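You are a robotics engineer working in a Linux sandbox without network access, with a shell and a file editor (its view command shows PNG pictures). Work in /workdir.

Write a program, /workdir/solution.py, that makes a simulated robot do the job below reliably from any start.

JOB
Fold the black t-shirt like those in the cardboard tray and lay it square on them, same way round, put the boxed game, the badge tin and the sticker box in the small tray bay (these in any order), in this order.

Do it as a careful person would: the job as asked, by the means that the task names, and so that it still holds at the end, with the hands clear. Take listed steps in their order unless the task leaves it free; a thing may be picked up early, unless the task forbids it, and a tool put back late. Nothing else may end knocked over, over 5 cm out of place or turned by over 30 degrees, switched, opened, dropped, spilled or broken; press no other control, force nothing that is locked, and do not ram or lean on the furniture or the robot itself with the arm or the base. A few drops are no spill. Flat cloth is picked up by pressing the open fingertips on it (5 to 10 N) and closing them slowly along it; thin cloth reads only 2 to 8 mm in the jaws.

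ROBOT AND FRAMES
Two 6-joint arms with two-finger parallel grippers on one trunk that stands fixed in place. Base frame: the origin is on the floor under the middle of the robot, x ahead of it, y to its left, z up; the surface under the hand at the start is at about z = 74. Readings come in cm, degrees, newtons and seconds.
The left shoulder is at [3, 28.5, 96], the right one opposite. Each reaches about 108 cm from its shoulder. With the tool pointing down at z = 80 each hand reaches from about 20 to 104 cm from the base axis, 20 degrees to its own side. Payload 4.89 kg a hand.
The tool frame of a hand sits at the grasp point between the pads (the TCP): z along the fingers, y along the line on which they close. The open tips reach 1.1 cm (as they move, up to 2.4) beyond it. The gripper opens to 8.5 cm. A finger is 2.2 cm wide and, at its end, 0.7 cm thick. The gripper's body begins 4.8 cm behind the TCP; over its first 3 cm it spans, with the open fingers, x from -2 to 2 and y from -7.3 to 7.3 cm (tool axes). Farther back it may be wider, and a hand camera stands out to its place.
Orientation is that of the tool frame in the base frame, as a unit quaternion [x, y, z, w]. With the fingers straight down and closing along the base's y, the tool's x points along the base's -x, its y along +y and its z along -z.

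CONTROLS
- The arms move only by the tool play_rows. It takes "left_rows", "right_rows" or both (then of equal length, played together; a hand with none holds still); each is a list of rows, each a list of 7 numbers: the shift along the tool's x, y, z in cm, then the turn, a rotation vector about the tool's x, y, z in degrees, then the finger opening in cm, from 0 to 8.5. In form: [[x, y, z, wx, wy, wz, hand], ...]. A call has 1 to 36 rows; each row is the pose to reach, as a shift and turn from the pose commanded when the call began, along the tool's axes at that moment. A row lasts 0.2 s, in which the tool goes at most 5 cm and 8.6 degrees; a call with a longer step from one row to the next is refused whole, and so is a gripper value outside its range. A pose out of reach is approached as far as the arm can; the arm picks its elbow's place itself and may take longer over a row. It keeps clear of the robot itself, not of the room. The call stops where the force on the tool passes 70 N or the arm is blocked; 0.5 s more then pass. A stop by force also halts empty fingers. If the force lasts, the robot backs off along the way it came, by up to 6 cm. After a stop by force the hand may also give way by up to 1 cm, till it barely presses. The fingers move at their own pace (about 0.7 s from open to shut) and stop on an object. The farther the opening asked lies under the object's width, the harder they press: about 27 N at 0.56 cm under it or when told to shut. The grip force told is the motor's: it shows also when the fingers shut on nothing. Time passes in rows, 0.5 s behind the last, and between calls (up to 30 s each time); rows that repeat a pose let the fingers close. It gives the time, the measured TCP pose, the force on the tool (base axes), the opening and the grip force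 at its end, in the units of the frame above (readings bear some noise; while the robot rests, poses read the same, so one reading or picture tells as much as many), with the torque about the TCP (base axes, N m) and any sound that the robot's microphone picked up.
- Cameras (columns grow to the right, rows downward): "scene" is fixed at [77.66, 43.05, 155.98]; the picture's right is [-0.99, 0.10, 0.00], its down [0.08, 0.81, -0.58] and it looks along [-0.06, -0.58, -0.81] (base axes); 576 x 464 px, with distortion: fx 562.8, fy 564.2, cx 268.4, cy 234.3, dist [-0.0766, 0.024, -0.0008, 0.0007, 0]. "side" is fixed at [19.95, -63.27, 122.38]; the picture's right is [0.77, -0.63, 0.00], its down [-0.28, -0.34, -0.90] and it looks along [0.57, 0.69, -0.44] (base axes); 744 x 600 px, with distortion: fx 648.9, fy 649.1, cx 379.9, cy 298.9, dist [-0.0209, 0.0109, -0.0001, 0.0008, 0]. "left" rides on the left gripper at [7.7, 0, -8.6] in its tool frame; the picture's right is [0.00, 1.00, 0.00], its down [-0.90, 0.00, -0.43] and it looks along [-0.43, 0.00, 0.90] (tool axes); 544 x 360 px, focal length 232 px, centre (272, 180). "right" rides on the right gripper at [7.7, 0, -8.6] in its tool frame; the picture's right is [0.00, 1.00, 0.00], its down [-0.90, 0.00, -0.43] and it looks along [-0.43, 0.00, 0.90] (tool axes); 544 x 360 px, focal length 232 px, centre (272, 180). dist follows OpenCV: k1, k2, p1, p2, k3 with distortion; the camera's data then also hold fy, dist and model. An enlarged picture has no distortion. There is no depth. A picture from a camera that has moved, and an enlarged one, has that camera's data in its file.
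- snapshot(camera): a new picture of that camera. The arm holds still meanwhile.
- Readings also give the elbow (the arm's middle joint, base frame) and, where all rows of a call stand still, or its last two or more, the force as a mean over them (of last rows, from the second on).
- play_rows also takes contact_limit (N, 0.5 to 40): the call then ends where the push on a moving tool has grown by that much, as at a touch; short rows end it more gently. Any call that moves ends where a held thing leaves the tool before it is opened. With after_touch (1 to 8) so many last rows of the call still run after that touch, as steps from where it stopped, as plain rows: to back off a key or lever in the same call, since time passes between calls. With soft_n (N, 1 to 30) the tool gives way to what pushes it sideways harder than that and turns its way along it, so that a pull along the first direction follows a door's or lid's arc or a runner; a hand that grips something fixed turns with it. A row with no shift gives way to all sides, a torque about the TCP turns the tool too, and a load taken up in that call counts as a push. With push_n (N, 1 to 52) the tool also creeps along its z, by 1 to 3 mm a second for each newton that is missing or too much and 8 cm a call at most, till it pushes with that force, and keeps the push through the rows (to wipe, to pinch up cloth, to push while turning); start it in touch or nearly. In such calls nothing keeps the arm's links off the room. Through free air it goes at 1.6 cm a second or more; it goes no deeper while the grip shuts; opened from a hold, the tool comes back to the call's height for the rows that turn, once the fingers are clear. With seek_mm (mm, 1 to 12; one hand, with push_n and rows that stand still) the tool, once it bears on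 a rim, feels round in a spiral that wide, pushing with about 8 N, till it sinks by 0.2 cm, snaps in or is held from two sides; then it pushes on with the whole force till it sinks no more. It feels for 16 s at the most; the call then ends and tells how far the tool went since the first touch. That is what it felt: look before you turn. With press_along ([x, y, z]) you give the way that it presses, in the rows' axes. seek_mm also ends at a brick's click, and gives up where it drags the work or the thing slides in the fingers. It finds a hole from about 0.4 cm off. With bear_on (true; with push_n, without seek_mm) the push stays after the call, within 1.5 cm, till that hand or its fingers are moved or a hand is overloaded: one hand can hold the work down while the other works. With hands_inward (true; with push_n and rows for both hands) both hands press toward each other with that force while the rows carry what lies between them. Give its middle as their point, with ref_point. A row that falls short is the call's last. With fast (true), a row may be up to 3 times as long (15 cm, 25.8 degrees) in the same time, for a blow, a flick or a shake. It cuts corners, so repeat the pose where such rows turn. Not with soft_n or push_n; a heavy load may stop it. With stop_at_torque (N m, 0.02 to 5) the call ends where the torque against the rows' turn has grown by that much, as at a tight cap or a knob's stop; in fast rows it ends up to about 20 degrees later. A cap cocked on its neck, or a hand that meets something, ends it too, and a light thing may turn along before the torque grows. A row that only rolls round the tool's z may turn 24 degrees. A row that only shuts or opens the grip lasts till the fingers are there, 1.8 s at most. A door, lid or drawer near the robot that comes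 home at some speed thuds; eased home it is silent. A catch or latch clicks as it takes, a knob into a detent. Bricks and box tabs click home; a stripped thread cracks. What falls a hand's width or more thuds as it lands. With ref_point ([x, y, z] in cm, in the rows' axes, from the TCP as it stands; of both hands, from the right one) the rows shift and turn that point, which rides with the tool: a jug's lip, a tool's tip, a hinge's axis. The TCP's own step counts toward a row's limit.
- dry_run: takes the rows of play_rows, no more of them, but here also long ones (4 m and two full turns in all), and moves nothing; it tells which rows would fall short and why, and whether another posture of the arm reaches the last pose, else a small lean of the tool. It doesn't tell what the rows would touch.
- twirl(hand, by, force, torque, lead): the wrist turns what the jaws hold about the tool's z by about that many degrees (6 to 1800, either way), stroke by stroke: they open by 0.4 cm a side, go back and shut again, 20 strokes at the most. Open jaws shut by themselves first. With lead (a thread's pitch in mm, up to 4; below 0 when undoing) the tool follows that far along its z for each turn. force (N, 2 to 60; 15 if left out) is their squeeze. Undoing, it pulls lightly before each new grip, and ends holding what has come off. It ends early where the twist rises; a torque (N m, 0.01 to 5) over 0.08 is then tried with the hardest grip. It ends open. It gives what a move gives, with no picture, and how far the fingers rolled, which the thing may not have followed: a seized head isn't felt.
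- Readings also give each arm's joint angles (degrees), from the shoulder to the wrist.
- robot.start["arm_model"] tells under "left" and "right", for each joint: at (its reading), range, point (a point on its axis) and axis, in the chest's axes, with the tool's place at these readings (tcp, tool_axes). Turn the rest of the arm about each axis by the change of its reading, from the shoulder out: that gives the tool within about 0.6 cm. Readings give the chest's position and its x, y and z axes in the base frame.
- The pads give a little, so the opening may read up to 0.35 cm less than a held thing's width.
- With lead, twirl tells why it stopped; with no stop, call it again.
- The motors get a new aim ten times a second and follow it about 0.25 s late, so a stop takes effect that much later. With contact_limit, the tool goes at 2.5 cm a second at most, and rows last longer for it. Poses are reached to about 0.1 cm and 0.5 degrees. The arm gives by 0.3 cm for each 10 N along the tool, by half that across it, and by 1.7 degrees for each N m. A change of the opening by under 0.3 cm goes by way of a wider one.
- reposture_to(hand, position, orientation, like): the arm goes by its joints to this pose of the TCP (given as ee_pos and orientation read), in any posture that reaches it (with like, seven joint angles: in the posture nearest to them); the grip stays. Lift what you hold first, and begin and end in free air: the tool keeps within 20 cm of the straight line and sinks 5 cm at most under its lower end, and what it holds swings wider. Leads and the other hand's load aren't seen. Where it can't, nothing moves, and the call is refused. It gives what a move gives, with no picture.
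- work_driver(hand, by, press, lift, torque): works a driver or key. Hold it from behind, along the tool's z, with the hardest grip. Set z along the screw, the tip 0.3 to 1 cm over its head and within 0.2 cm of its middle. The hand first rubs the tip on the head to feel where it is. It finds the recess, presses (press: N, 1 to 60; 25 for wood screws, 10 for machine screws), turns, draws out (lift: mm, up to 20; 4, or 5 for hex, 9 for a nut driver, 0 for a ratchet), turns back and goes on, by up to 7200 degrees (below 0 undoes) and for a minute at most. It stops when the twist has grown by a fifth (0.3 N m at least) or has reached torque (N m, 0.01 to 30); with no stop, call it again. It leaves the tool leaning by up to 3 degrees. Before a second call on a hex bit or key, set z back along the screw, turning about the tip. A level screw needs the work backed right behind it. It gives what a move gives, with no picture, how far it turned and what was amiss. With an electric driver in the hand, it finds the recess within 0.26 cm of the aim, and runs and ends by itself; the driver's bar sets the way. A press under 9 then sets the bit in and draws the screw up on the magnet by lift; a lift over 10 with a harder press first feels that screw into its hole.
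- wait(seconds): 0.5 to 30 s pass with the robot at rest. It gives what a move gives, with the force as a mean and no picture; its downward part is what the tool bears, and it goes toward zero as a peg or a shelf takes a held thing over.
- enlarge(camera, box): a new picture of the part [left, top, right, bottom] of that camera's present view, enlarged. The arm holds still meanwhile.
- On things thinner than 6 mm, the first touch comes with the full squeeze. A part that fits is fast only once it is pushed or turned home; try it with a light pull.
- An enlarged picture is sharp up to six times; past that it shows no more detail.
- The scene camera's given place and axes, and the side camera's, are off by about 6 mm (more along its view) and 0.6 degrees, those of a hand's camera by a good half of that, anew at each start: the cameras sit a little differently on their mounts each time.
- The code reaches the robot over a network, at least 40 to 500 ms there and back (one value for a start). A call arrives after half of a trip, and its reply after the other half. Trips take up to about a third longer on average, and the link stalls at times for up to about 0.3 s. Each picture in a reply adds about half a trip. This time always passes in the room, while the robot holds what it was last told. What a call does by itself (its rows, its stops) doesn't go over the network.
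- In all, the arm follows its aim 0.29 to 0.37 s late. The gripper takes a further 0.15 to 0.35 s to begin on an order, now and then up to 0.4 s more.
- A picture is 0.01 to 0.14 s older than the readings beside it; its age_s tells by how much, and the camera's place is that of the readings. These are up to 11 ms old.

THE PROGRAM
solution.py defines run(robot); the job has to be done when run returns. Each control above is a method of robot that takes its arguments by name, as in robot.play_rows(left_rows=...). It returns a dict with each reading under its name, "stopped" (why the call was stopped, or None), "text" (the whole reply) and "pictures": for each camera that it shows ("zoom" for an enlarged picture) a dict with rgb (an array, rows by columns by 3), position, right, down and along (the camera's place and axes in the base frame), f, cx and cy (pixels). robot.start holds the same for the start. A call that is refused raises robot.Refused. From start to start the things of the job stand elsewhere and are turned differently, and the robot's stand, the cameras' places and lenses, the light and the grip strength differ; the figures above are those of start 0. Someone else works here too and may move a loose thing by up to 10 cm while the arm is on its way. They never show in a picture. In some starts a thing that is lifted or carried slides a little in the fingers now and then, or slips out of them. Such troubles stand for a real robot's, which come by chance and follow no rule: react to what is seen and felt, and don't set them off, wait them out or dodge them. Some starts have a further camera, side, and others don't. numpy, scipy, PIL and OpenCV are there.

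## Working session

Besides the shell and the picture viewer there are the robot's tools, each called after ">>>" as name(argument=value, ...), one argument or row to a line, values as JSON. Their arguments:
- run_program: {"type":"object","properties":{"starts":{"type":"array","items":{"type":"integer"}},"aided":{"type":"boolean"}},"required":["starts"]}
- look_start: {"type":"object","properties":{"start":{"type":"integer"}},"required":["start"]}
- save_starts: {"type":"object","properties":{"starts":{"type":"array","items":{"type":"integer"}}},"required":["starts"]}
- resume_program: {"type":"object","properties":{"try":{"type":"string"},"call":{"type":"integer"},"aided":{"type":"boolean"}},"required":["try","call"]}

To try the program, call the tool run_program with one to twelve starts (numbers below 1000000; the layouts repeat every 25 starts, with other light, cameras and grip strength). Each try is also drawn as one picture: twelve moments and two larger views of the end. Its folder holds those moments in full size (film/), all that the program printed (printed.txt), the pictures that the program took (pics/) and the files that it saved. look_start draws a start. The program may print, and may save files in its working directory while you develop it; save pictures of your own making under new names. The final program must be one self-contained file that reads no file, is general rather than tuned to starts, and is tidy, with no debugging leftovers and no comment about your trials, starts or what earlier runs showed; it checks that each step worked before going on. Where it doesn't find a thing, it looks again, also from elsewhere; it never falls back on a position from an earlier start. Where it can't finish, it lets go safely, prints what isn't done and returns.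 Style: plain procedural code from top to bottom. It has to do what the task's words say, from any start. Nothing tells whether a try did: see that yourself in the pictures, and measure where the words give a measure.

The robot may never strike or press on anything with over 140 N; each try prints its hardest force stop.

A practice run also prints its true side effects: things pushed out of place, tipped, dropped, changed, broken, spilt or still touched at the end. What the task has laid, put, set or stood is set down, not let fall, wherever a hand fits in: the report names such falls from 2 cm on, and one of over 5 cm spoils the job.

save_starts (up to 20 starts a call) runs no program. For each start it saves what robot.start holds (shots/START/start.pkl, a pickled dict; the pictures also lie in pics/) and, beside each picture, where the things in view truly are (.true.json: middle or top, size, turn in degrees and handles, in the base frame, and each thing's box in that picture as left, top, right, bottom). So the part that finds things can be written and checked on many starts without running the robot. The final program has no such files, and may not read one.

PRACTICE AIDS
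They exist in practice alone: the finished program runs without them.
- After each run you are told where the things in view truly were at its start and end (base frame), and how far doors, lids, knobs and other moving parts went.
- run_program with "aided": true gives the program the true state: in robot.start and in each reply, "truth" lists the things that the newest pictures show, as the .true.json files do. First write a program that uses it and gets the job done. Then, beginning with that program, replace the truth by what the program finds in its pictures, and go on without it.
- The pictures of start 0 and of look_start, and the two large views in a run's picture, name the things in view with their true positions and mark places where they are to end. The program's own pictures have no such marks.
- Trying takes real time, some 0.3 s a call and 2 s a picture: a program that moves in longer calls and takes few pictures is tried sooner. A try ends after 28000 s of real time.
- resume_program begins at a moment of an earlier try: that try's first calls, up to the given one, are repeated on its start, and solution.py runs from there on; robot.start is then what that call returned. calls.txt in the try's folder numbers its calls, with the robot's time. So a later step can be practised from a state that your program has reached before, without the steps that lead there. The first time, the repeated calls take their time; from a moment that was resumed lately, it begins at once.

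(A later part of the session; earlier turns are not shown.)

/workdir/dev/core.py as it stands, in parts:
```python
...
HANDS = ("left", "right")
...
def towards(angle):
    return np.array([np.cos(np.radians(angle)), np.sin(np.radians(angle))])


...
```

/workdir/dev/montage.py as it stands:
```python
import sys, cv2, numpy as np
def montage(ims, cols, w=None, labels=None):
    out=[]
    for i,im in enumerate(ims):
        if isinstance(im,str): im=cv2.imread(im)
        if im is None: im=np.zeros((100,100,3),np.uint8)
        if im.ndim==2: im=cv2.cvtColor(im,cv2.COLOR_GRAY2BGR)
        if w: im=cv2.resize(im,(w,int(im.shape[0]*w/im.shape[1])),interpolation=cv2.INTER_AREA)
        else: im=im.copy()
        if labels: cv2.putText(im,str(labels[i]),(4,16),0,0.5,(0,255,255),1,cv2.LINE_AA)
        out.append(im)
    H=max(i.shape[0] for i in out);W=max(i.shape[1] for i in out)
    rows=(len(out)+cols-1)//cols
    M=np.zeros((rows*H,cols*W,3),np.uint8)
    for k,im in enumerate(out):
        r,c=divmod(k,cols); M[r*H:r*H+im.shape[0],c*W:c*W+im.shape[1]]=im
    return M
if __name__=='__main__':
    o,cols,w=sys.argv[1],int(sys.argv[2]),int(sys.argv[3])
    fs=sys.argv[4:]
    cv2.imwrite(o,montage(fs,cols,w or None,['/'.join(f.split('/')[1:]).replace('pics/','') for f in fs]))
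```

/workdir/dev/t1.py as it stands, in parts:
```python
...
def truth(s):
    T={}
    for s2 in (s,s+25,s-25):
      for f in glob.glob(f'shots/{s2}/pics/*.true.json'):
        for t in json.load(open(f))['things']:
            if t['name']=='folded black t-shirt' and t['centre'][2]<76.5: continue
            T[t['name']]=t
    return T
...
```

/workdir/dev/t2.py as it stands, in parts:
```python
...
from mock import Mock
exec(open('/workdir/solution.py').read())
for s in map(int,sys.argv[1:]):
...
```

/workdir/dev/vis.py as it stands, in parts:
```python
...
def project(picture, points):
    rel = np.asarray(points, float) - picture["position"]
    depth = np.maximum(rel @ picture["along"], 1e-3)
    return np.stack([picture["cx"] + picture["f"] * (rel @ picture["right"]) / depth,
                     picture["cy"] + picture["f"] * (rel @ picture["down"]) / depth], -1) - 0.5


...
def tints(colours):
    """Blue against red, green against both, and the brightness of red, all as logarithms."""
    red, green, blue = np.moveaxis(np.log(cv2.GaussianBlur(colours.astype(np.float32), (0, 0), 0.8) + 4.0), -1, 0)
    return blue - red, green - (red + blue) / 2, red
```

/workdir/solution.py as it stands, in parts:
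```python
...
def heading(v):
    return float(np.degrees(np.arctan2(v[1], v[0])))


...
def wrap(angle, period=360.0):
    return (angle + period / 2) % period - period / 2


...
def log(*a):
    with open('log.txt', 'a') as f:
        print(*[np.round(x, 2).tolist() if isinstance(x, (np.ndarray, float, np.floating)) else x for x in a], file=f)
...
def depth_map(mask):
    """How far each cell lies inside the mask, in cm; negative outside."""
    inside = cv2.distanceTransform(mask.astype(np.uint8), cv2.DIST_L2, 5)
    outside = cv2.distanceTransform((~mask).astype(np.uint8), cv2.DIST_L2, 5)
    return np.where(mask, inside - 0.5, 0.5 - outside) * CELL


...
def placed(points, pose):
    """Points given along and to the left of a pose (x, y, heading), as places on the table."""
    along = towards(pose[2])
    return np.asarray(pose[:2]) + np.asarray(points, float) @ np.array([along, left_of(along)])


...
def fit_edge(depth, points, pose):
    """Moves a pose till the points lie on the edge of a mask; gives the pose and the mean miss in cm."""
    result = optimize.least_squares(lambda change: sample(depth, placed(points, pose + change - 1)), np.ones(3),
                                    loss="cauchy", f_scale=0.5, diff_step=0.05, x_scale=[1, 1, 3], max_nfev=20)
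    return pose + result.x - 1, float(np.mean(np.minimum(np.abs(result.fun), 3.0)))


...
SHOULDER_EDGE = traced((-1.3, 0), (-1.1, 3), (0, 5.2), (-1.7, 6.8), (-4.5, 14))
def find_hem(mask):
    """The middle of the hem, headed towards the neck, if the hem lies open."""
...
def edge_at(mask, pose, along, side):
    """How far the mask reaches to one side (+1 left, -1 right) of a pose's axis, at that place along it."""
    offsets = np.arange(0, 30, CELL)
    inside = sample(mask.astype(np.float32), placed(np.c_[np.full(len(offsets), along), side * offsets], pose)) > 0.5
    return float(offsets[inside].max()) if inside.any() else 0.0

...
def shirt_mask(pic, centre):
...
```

```bash
cd /workdir && for s in 0 13 16 10 21 14 17 2 19 3 22 20; do echo -n "$s: "; grep -E "^\[pinch\].* n=(9|4) " runs/007_start$s/log.txt | grep -E " w0\." | sed -E 's/.* n=([0-9]+) /(\1) /; s/[lr]:\[[^]]*\] e[0-9.]+ F\[[^]]*\]//g; s/(left|right) hand.*//' | tr -s ' ' | tr -d '\n'; echo; grep TRUE runs/007_start$s/log.txt | sed -n '2,3p' | cut -c9-; done; grep -E "^\[(lay|spread)\]" runs/007_start3/log.txt | cut -c1-200
```

```text
0: (9) w0.6 g7.3 w0.31 g26.4 (4) w0.42 g26.6 (9) w0.45 g3.7 w0.67 g2.2 (4) w0.45 g3.0 w0.3 g26.6 (9) w0.22 g26.1 (9) w0.22 g26.8 (9) w0.44 g4.4 w0.25 g6.7 (4) w0.44 g3.7 w0.22 g26.5 (9) w0.0 g19.3 w0.0 g20.1 
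[[32.1, -27.5, 74.8], [63.0, -22.2, 74.6], [74.2, -50.0, 74.1], [33.9, -52.0, 74.9]] [52.6, -38.3, 74.6] 0.64 77.6
[[71.6, -25.2, 74.6], [71.2, -56.6, 74.8], [39.9, -60.7, 74.1], [39.7, -23.5, 74.1]] [29.4, -40.9, 74.3] 0.95 77.4
13: (9) w0.34 g30.5 w0.7 g3.8 (4) w0.7 g3.3 (9) w0.28 g10.4 w0.21 g21.0 (4) w0.25 g30.5 (9) w0.44 g30.8 (9) w0.54 g6.3 (4) w0.54 g5.6 (9) w0.33 g4.0 (4) w0.33 g4.2 (9) w0.64 g5.1 (4) w0.59 g3.6 (9) w0.0 g22.8 w0.03 g22.8 
[[33.8, -16.7, 74.5], [65.4, -12.9, 74.7], [73.4, -41.7, 74.8], [33.7, -42.3, 75.8]] [52.8, -28.3, 74.6] 0.63 77.2
[[70.6, -13.2, 74.2], [70.3, -45.4, 75.0], [36.0, -47.8, 75.1], [39.4, -12.0, 75.2]] [28.6, -28.3, 74.4] 0.93 78.9
16: (9) w0.3 g30.7 w0.82 g3.3 (4) w0.45 g31.0 (9) w0.23 g11.0 w0.24 g12.1 (4) w0.19 g30.2 w0.21 g30.4 (9) w0.19 g30.7 (9) w0.23 g30.5 (9) w0.26 g30.5 (9) w0.3 g31.0 (9) w0.01 g25.1 w0.01 g24.8 
[[39.6, -17.1, 74.2], [69.4, -16.6, 75.4], [73.2, -46.9, 74.9], [34.0, -47.4, 75.6]] [54.2, -33.4, 75.0] 0.65 77.9
[[70.6, -20.2, 74.2], [70.5, -50.7, 75.3], [37.7, -54.5, 75.1], [39.5, -20.9, 75.1]] [28.8, -34.6, 74.2] 0.9 78.5
10: (9) w0.64 g4.7 w0.36 g14.2 (4) w0.39 g42.8 (9) w0.66 g5.4 w0.17 g11.6 (4) w0.21 g42.8 w0.14 g43.0 (9) w0.18 g42.8 (9) w0.26 g42.8 (9) w0.49 g5.1 (4) w0.49 g4.7 (9) w0.3 g42.4 (9) w0.0 g34.6 w0.0 g34.1 
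[[63.5, -25.0, 74.2], [33.1, -27.5, 74.6], [29.6, -57.1, 75.1], [70.9, -56.3, 75.9]] [51.0, -45.9, 74.4] 0.67 77.6
[[70.8, -29.0, 75.9], [70.3, -60.0, 74.5], [39.6, -62.5, 74.7], [38.0, -31.4, 75.2]] [29.1, -42.9, 74.3] 0.89 77.7
21: (9) w0.29 g37.3 w0.59 g7.1 (4) w0.59 g6.8 (9) w0.17 g37.5 w0.17 g37.5 (9) w0.24 g37.5 (9) w0.33 g8.3 (4) w0.27 g37.8 (9) w0.15 g38.0 (9) w0.25 g37.4 (9) w0.16 g37.9 w0.23 g8.8 (4) w0.2 g38.2 
[[41.6, -7.4, 74.2], [71.9, -7.1, 75.1], [75.2, -36.8, 75.3], [36.7, -38.1, 75.3]] [56.0, -23.3, 75.8] 0.64 77.8
[[74.0, -10.1, 74.4], [73.7, -39.9, 75.0], [40.7, -47.8, 74.7], [40.5, -7.7, 75.3]] [31.7, -24.5, 74.2] 0.94 77.5
14: (9) w0.28 g9.0 w0.29 g19.6 (4) w0.23 g20.1 (9) w0.3 g19.8 w0.33 g19.6 (9) w0.31 g7.9 (4) w0.24 g19.7 (9) w0.35 g19.5 (9) w0.31 g20.0 (9) w0.71 g4.3 (4) w0.71 g4.5 (9) w0.0 g16.1 w0.0 g16.1 (4) w0.38 g19.5 w0.49 g20.0 
[[64.0, -15.3, 74.2], [33.4, -16.8, 74.2], [30.1, -46.8, 74.5], [71.2, -46.5, 75.2]] [50.6, -35.6, 74.5] 0.67 77.7
[[71.8, -20.7, 75.4], [71.0, -50.4, 75.9], [39.6, -52.0, 74.6], [38.7, -14.2, 74.4]] [30.0, -36.6, 74.2] 0.92 77.1
17: (9) w0.42 g33.2 w0.38 g11.3 (4) w0.33 g33.6 (9) w0.76 g4.9 w0.54 g3.8 (4) w0.31 g33.4 w0.17 g34.1 (9) w0.27 g34.4 (9) w0.17 g33.8 (9) w0.39 g33.9 (9) w0.32 g34.2 (9) w0.0 g26.5 w0.0 g26.0 (4) w0.23 g33.7 
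[[30.4, -26.9, 74.6], [61.8, -22.1, 74.7], [71.0, -51.1, 74.9], [31.7, -51.8, 75.2]] [50.2, -38.3, 74.6] 0.64 77.5
[[71.1, -24.8, 74.5], [70.0, -55.8, 75.0], [36.9, -59.1, 74.9], [38.8, -22.0, 74.5]] [28.7, -38.5, 74.2] 0.91 78.2
2: (9) w0.67 g3.1 w0.65 g2.1 (4) w0.35 g19.6 w0.53 g3.7 (9) w0.38 g7.2 w0.3 g6.5 (4) w0.24 g19.6 w0.27 g19.4 (9) w0.37 g1.6 (4) w0.37 g2.7 (9) w0.32 g20.0 (9) w0.29 g20.5 (9) w0.25 g7.7 (4) w0.2 g19.6 (9) w0.02 g15.6 w0.02 g15.2 
[[64.7, -19.9, 74.3], [33.0, -23.0, 74.3], [30.4, -52.9, 75.0], [71.1, -51.2, 74.8]] [50.2, -39.7, 74.3] 0.66 78.0
[[70.3, -25.1, 75.1], [71.7, -55.7, 75.2], [40.0, -56.7, 75.1], [38.1, -17.6, 74.7]] [29.1, -40.6, 74.2] 0.95 76.9
19: (9) w0.42 g6.1 w0.3 g45.0 (4) w0.42 g5.8 (9) w0.13 g44.6 w0.28 g10.6 (4) w0.18 g44.3 (9) w0.28 g9.0 (4) w0.23 g44.7 (9) w0.45 g14.9 (9) w0.2 g45.0 (9) w0.23 g44.5 (9) w0.02 g33.6 w0.01 g34.6 (4) w0.31 g44.7 
[[38.4, -26.7, 74.3], [69.0, -26.2, 75.0], [74.0, -56.1, 74.9], [34.2, -57.4, 75.6]] [53.7, -43.6, 75.0] 0.65 77.6
[[70.0, -29.4, 74.2], [70.3, -60.7, 74.3], [37.2, -58.0, 76.2], [38.6, -29.5, 75.0]] [28.6, -47.3, 74.2] 0.89 77.9
3: (9) w0.44 g7.2 w0.3 g29.0 (4) w0.36 g28.6 (9) w0.28 g10.5 w0.21 g20.3 (4) w0.21 g29.2 (9) w0.28 g29.0 (9) w0.41 g29.0 (9) w0.4 g4.0 (4) w0.4 g4.3 (9) w0.61 g10.0 (4) w0.61 g10.3 (9) w0.0 g21.7 w0.0 g21.7 
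[[63.9, -15.2, 74.2], [33.2, -18.2, 74.7], [29.5, -47.0, 74.9], [70.1, -46.1, 75.4]] [50.2, -35.0, 74.5] 0.66 77.5
[[70.1, -19.0, 75.8], [69.8, -50.1, 74.5], [40.5, -51.8, 74.7], [38.7, -14.4, 75.0]] [28.5, -34.5, 74.2] 0.9 77.5
22: (9) w0.24 g22.2 w0.32 g21.6 (9) w0.27 g7.2 w0.32 g4.9 (4) w0.24 g21.6 w0.23 g21.8 (9) w0.22 g21.6 (9) w0.45 g3.1 (4) w0.45 g3.3 (9) w0.27 g5.1 w0.27 g22.1 (4) w0.23 g21.5 (9) w0.01 g17.5 w0.0 g17.9 (4) w0.43 g5.5 
[[67.4, -11.2, 74.2], [35.9, -12.2, 74.2], [32.1, -42.3, 75.4], [73.1, -41.1, 74.1]] [52.7, -30.6, 74.2] 0.66 78.0
[[69.5, -14.2, 74.8], [71.0, -45.6, 75.0], [40.9, -47.3, 74.1], [38.6, -8.8, 75.9]] [28.4, -30.9, 74.2] 0.92 77.2
20: (9) w0.24 g43.7 w0.67 g7.2 (4) w0.45 g43.6 (9) w0.25 g43.8 w0.14 g43.8 (9) w0.4 g8.2 (4) w0.3 g43.4 (9) w0.42 g6.5 (4) w0.42 g6.3 (9) w0.35 g11.9 w0.26 g7.0 (4) w0.31 g43.4 w0.19 g43.7 (9) w0.0 g35.1 w0.0 g35.5 (4) w0.16 g43.8 
[[35.4, -15.2, 74.2], [65.1, -12.7, 74.2], [71.9, -42.1, 75.5], [32.0, -40.9, 74.2]] [52.5, -27.8, 74.9] 0.64 77.6
[[70.4, -13.9, 74.3], [70.2, -44.9, 74.8], [39.4, -49.0, 74.9], [38.5, -12.8, 74.1]] [28.5, -28.6, 74.3] 0.92 77.4
[spread] t=23.9 real=154 n=14 l:[36.9, -16.1, 40.1] e0.2 F[-0.3, -0.1, -0.9] w0.36 g28.8 r:[65.0, -16.0, 40.0] e0.1 F[-0.1, 0.5, -0.6] w0.3 g28.5 
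[spread] t=28.2 real=196 n=17 l:[29.0, -16.1, 40.0] e0.2 F[1.8, -0.4, -0.6] w0.36 g28.4 r:[74.1, -15.9, 39.8] e0.2 F[-0.6, 0.3, 0.1] w0.3 g29.0 
[spread] t=33.2 real=245 n=17 l:[30.5, -46.8, 1.4] e0.6 F[0.3, 0.4, -0.7] w0.36 g29.1 r:[70.8, -47.0, 1.5] e0.2 F[-0.3, 0.0, 0.4] w0.3 g28.8 
[lay] t=59.9 real=400 n=21 l:[26.9, -20.9, 47.7] e0.5 F[-0.2, 0.2, 0.3] w0.18 g28.8 r:[26.7, -49.9, 47.5] e0.8 F[0.7, -0.4, 0.3] w0.15 g20.2 
[lay] t=65.5 real=446 n=20 l:[70.1, -20.5, 1.4] e0.4 F[0.6, -0.4, -0.2] w0.18 g29.1 r:[70.2, -49.5, 0.9] e0.2 F[0.4, 0.8, -0.4] w0.15 g20.1 
```

```bash
cd /workdir && cat > /tmp/a.py <<'E'
import os; os.chdir('/workdir')
exec(open('/workdir/dev/t1.py').read().split("if __name")[0])
R={}
ims=[]
for s in range(40):
    d=pickle.load(open(f'shots/{s}/start.pkl','rb')); T=truth(s); off=np.round(np.array(T['care caddy']['centre'][:2])-(62.6,32))
    for cam in HANDS:
        p=d['pictures'][cam]; t=np.dstack(tints(p['rgb']))
        def c(P,r=1):
            u,v=np.round(project(p,P)).astype(int)
            if not(3<u<540 and 3<v<356): return None
            return np.median(t[v-r:v+r+1,u-r:u+r+1].reshape(-1,3),axis=0)
        pts={'game':np.add(T['boxed game']['centre'],(0,0,3.6)),'tin':np.add(T['badge tin']['centre'],(0,0,1.3))+np.append(1.6*towards(T['badge tin']['yaw']+90),0),'box':np.add(T['sticker box']['centre'],(0,0,1.5))}
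        if 'small tray bay' in T: pts['bay']=T['small tray bay']['top']
        g=t[(np.abs(t[...,0])<0.25)&(np.abs(t[...,1])<0.12)&(t[...,2]>4.7)]; w=np.median(g,axis=0)
        R.setdefault('white',[]).append(w)
        for k,P in pts.items():
            v=c(P)
            if v is not None: R.setdefault(k,[]).append(v-w)
    if s in (1,8,10,14,23,33): ims+= [d['pictures']['right']['rgb'][...,::-1],d['pictures']['left']['rgb'][...,::-1]]
for k,v in R.items(): print(k,len(v),np.round(np.percentile(v,[3,15,50,85,97],axis=0).T,2).tolist())
cv2.imwrite('view/a.png',montage(ims,4,480,[1,1,8,8,10,10,14,14,23,23,33,33]))
E
python3 /tmp/a.py; python3 -c "
import pickle;p=pickle.load(open('/workdir/runs/007_start0/d09_end.pkl','rb'));print({k:(v.shape if k=='rgb' else v) for k,v in p.items()})"
```

```text
white 80 [[-0.1, -0.06, 0.01, 0.08, 0.13], [-0.01, -0.0, 0.01, 0.03, 0.04], [4.86, 4.95, 5.05, 5.16, 5.19]]
game 78 [[-0.03, 0.14, 0.25, 0.29, 0.31], [-0.01, 0.48, 0.55, 0.58, 0.59], [-1.41, -0.81, -0.72, -0.65, -0.59]]
tin 78 [[-1.27, -1.23, -1.15, -0.85, -0.01], [-0.53, -0.52, -0.49, -0.38, -0.02], [-1.1, -0.05, 0.26, 0.33, 0.35]]
box 78 [[-0.0, 0.96, 1.01, 1.06, 1.1], [-0.07, -0.06, -0.06, -0.04, -0.02], [-1.21, -0.88, -0.82, -0.75, -0.52]]
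bay 78 [[-0.61, -0.6, -0.57, -0.54, -0.52], [0.02, 0.03, 0.03, 0.04, 0.04], [0.2, 0.26, 0.3, 0.35, 0.36]]
{'position': array([ 43.94,  -1.35, 117.99]), 'right': array([-0.0028,  1.    ,  0.0037]), 'down': array([0.9652, 0.0017, 0.2616]), 'along': array([ 0.2616,  0.0043, -0.9652]), 'f': 391.2, 'cx': 272.0, 'cy': 304.1, 'age_s': 0.022, 'rgb': (360, 544, 3)}
```

View /workdir/view/a.png

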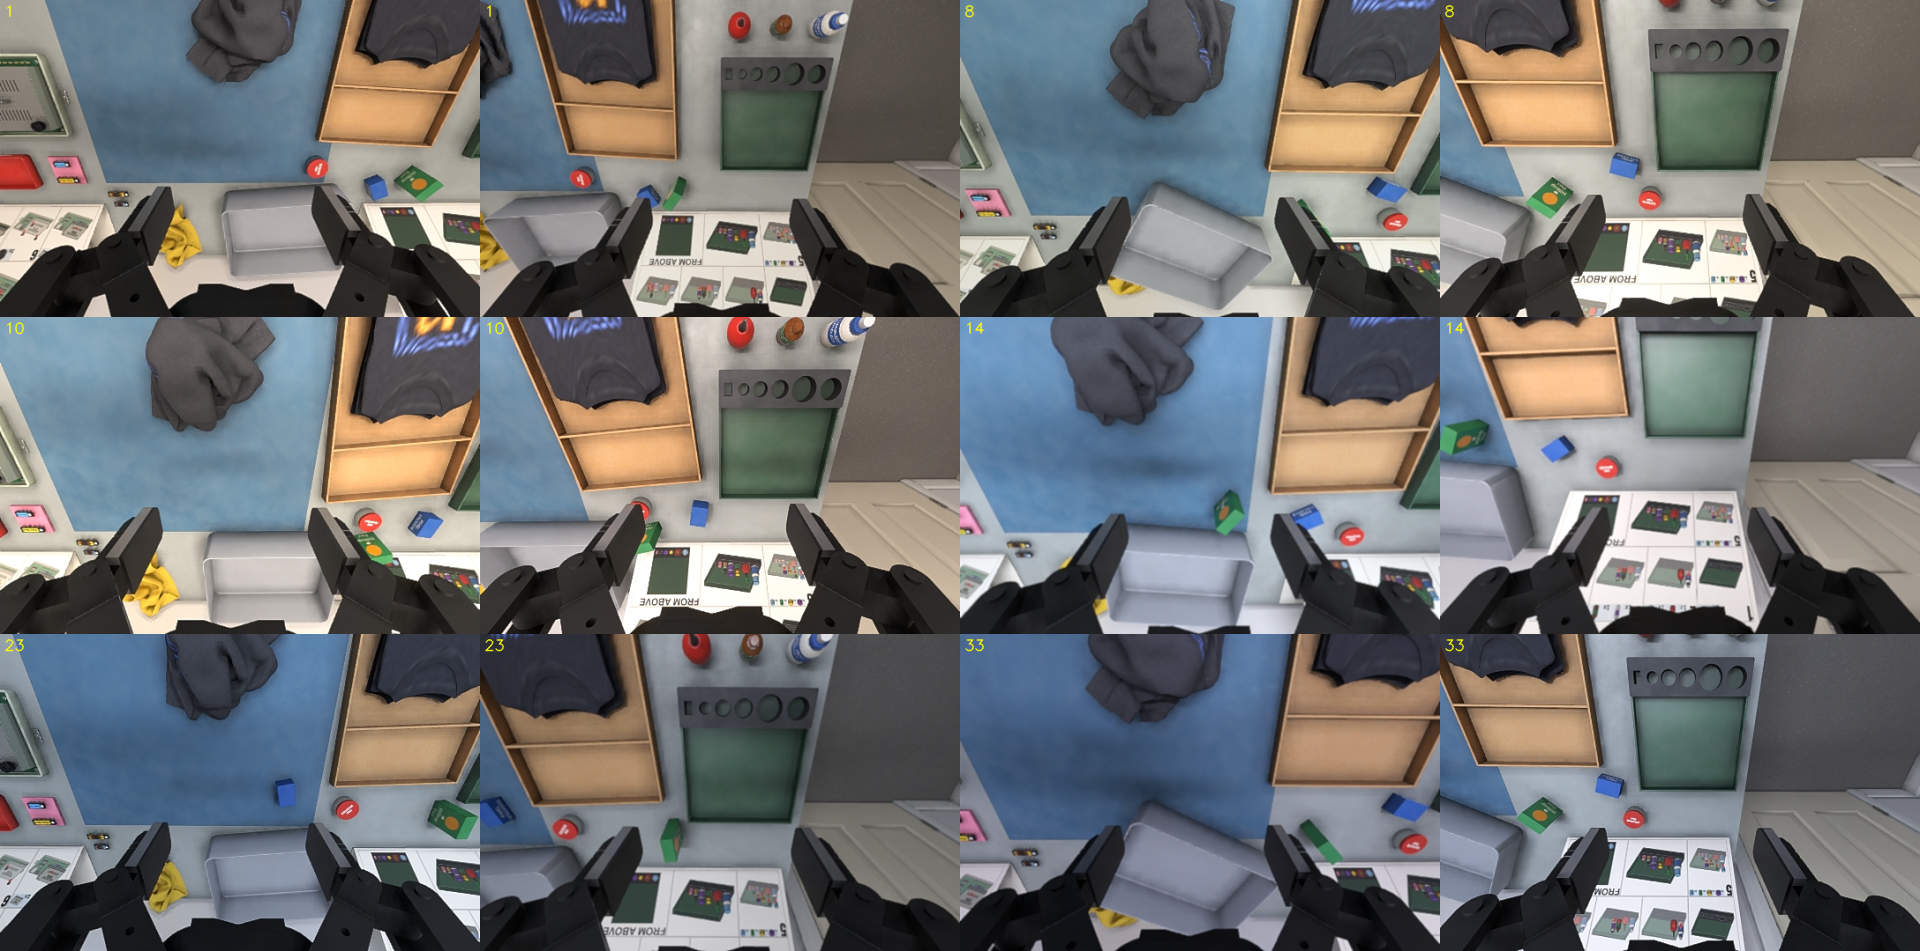

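```bash
cd /workdir && cat > /tmp/a.py <<'E'
import os,glob,pickle; os.chdir('/tmp')
exec(open('/workdir/solution.py').read())
for s in (13,14,17,0,22,20,3,10):
    L=open(f'/workdir/runs/007_start{s}/log.txt').read().split('\n')
    off=np.array(eval([l for l in L if l.startswith('variant')][0].split(' ',3)[3])); c=off+(52,-40)
    print(s,[l[5:] for l in L if l.startswith('fold')])
    for k,f in enumerate(sorted(glob.glob(f'/workdir/runs/007_start{s}/d0[3-7]_[lf]*.pkl'))):
        m=shirt_mask(pickle.load(open(f,'rb')),c)
        if k==0:
            hem=find_hem(m); neck,miss=fit_edge(depth_map(m),SHOULDER_EDGE,np.append(placed((43.3,0),hem),hem[2]))
            axis=np.append(hem[:2],heading(neck[:2]-hem[:2])); ln=np.linalg.norm(neck[:2]-hem[:2]); print('  len',round(ln,1),'area',m.sum()/16,'hemang',round(wrap(hem[2]-axis[2]),1),'neckang',round(wrap(neck[2]-axis[2]),1),round(miss,2))
        for side in ((1,-1) if k==0 else (1,) if k<3 else (-1,)):
            print('  ',k,'R' if side>0 else 'L',' '.join('%4.1f'%edge_at(m,axis,a,side) for a in (2,7,12,17,22,27,32,37)))
E
python3 /tmp/a.py
```

```text
13 ['1 34.18 19.5 8.6', '1 2.0 9.0 -1.9', '-1 34.18 18.75 7.85', '-1 2.0 9.5 -1.4']
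  len 43.7 area 1383.5 hemang -0.1 neckang -1.5 0.18
   0 R 15.8 15.5 15.8 15.5 15.5 17.0 18.5 17.5
   0 L 16.0 15.8 15.8 16.0 16.0 20.0 20.0 18.0
   1 R  9.0  9.0  9.0  9.0  9.0  8.8  8.8  8.8
   2 R 11.0 10.8 10.8 10.2 10.0  9.2  9.0  8.8
   3 L  9.5  9.5  9.5  9.5  9.2  9.2  9.0  9.2
   4 L 10.5 10.8 10.2 10.0  9.5  9.2  9.0  9.2
14 ['1 33.22 20.0 9.1', '1 2.0 10.25 -0.65', '-1 33.22 21.0 10.1', '-1 2.0 9.25 -1.65']
  len 42.7 area 1351.0625 hemang 0.4 neckang -2.6 0.29
   0 R 15.5 15.5 15.5 15.2 15.2 18.5 20.0 16.5
   0 L 15.2 15.2 15.2 15.2 15.2 19.5 22.0 15.2
   1 R 10.2 10.0  9.8  9.2  9.0  8.8  8.8  8.5
   2 R  9.8 10.0  9.8  9.5  9.0  9.0  8.8  8.5
   3 L  9.2  9.5  9.5  9.5  9.2  8.8  8.5  8.5
   4 L 10.8 10.2 10.0  9.8  9.5  9.0  8.5  8.2
17 ['1 34.1 20.0 9.1', '1 2.0 11.25 0.35', '-1 34.1 18.5 7.6', '-1 2.0 11.5 0.6']
  len 43.6 area 1382.0 hemang 0.4 neckang -1.8 0.19
   0 R 15.8 15.5 15.8 15.8 15.8 17.0 19.5 19.0
   0 L 15.8 15.5 15.5 15.8 16.0 19.5 19.0 17.2
   1 R 11.2 11.0 10.8 10.2 10.2  9.8  9.5  9.0
   2 R 11.2 11.0 10.8 10.5 10.2  9.8  9.5  9.0
   3 L 13.2 12.5  9.8  8.5  8.2  8.2  8.0  7.5
   4 L 10.5 10.2  9.0  8.5  8.2  8.2  8.0  7.5
0 ['1 33.95 19.5 8.6', '1 2.0 13.25 2.35', '-1 33.95 19.0 8.1', '-1 2.0 16.0 5.1']
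  len 43.5 area 1390.5625 hemang -1.5 neckang -2.2 0.17
   0 R 15.2 15.5 15.5 15.8 15.8 17.5 21.2 17.8
   0 L 16.0 15.8 15.8 15.8 16.0 20.0 20.0 18.0
   1 R 13.5 11.8 10.8 10.2 10.0  9.8  9.5  9.2
   2 R  9.5 11.2 11.2 10.8 10.2 10.0  9.8  9.2
   3 L  8.5  8.8  8.8  8.5  8.5  8.2  8.2  8.2
22 ['1 34.52 18.5 7.6', '1 2.0 13.0 2.1', '-1 34.52 19.75 8.85', '-1 2.0 15.0 4.1']
  len 44.0 area 1365.25 hemang -0.9 neckang -1.5 0.31
   0 R 15.0 15.0 15.0 15.0 14.5 16.5 19.0 17.5
   0 L 15.5 14.5 15.0 15.2 15.5 20.0 23.0 15.8
   1 R 14.8 12.5 11.5 11.0 10.2 10.0 10.0  9.8
   2 R 10.0 11.0 11.2 10.8 10.0 10.0  9.8  9.8
   3 L  8.5  9.0  9.0  9.0  9.0  8.8  8.8  8.5
20 ['1 34.24 19.5 8.6', '1 2.0 9.25 -1.65', '-1 34.24 18.25 7.35', '-1 2.0 13.75 2.85']
  len 43.7 area 1374.9375 hemang 0.1 neckang -2.0 0.26
   0 R 15.5 15.5 15.5 15.5 15.5 17.0 21.2 17.5
   0 L 15.2 15.5 15.5 15.5 15.8 17.8 19.5 17.0
   1 R 12.0 13.8 11.0  9.8  9.2  9.0  9.0  8.8
   2 R 11.5 14.5 12.0 10.2  9.2  9.2  9.0  8.8
   3 L  8.2  8.2  8.8  8.8  8.5  8.2  8.0  7.8
3 ['1 33.73 18.75 7.85', '1 5.0 10.5 -0.4', '-1 33.73 19.5 8.6', '-1 5.0 11.25 0.35']
  len 43.2 area 1319.875 hemang 0.6 neckang -4.3 0.39
   0 R 14.8 15.2 15.5 15.2 15.0 17.8 19.5 16.8
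   0 L 15.8 15.2 14.8 14.5 14.2 17.8 20.0 14.5
   1 R 10.5 10.5 10.0  9.8  9.2  8.8  8.8  8.0
   2 R  9.5 10.0 10.0  9.8  9.5  9.0  8.8  8.0
   3 L 11.5 11.2 10.5 10.2  9.8  9.0  8.8  8.2
   4 L  9.8 10.0 10.2 10.0 10.0  9.0  8.8  8.2
10 ['1 34.19 19.25 8.35', '1 5.0 10.75 -0.15', '-1 34.19 16.0 5.1', '-1 5.0 11.25 0.35']
  len 43.7 area 1330.5 hemang 0.7 neckang -3.5 0.31
   0 R 15.8 15.5 15.5 15.2 15.2 19.5 20.8 17.8
   0 L 15.5 15.0 15.2 15.2 15.0 15.5 16.0 16.5
   1 R 11.5 10.5 10.5 10.0  9.5  9.5  9.2  9.0
   2 R  9.5  9.8 10.2 10.0  9.5  9.5  9.5  9.2
   3 L 11.0 11.0 10.5 10.2 10.0  9.5  9.5  9.0
   4 L  8.5  9.0  9.5  9.8  9.8  9.8  9.5  9.0
```

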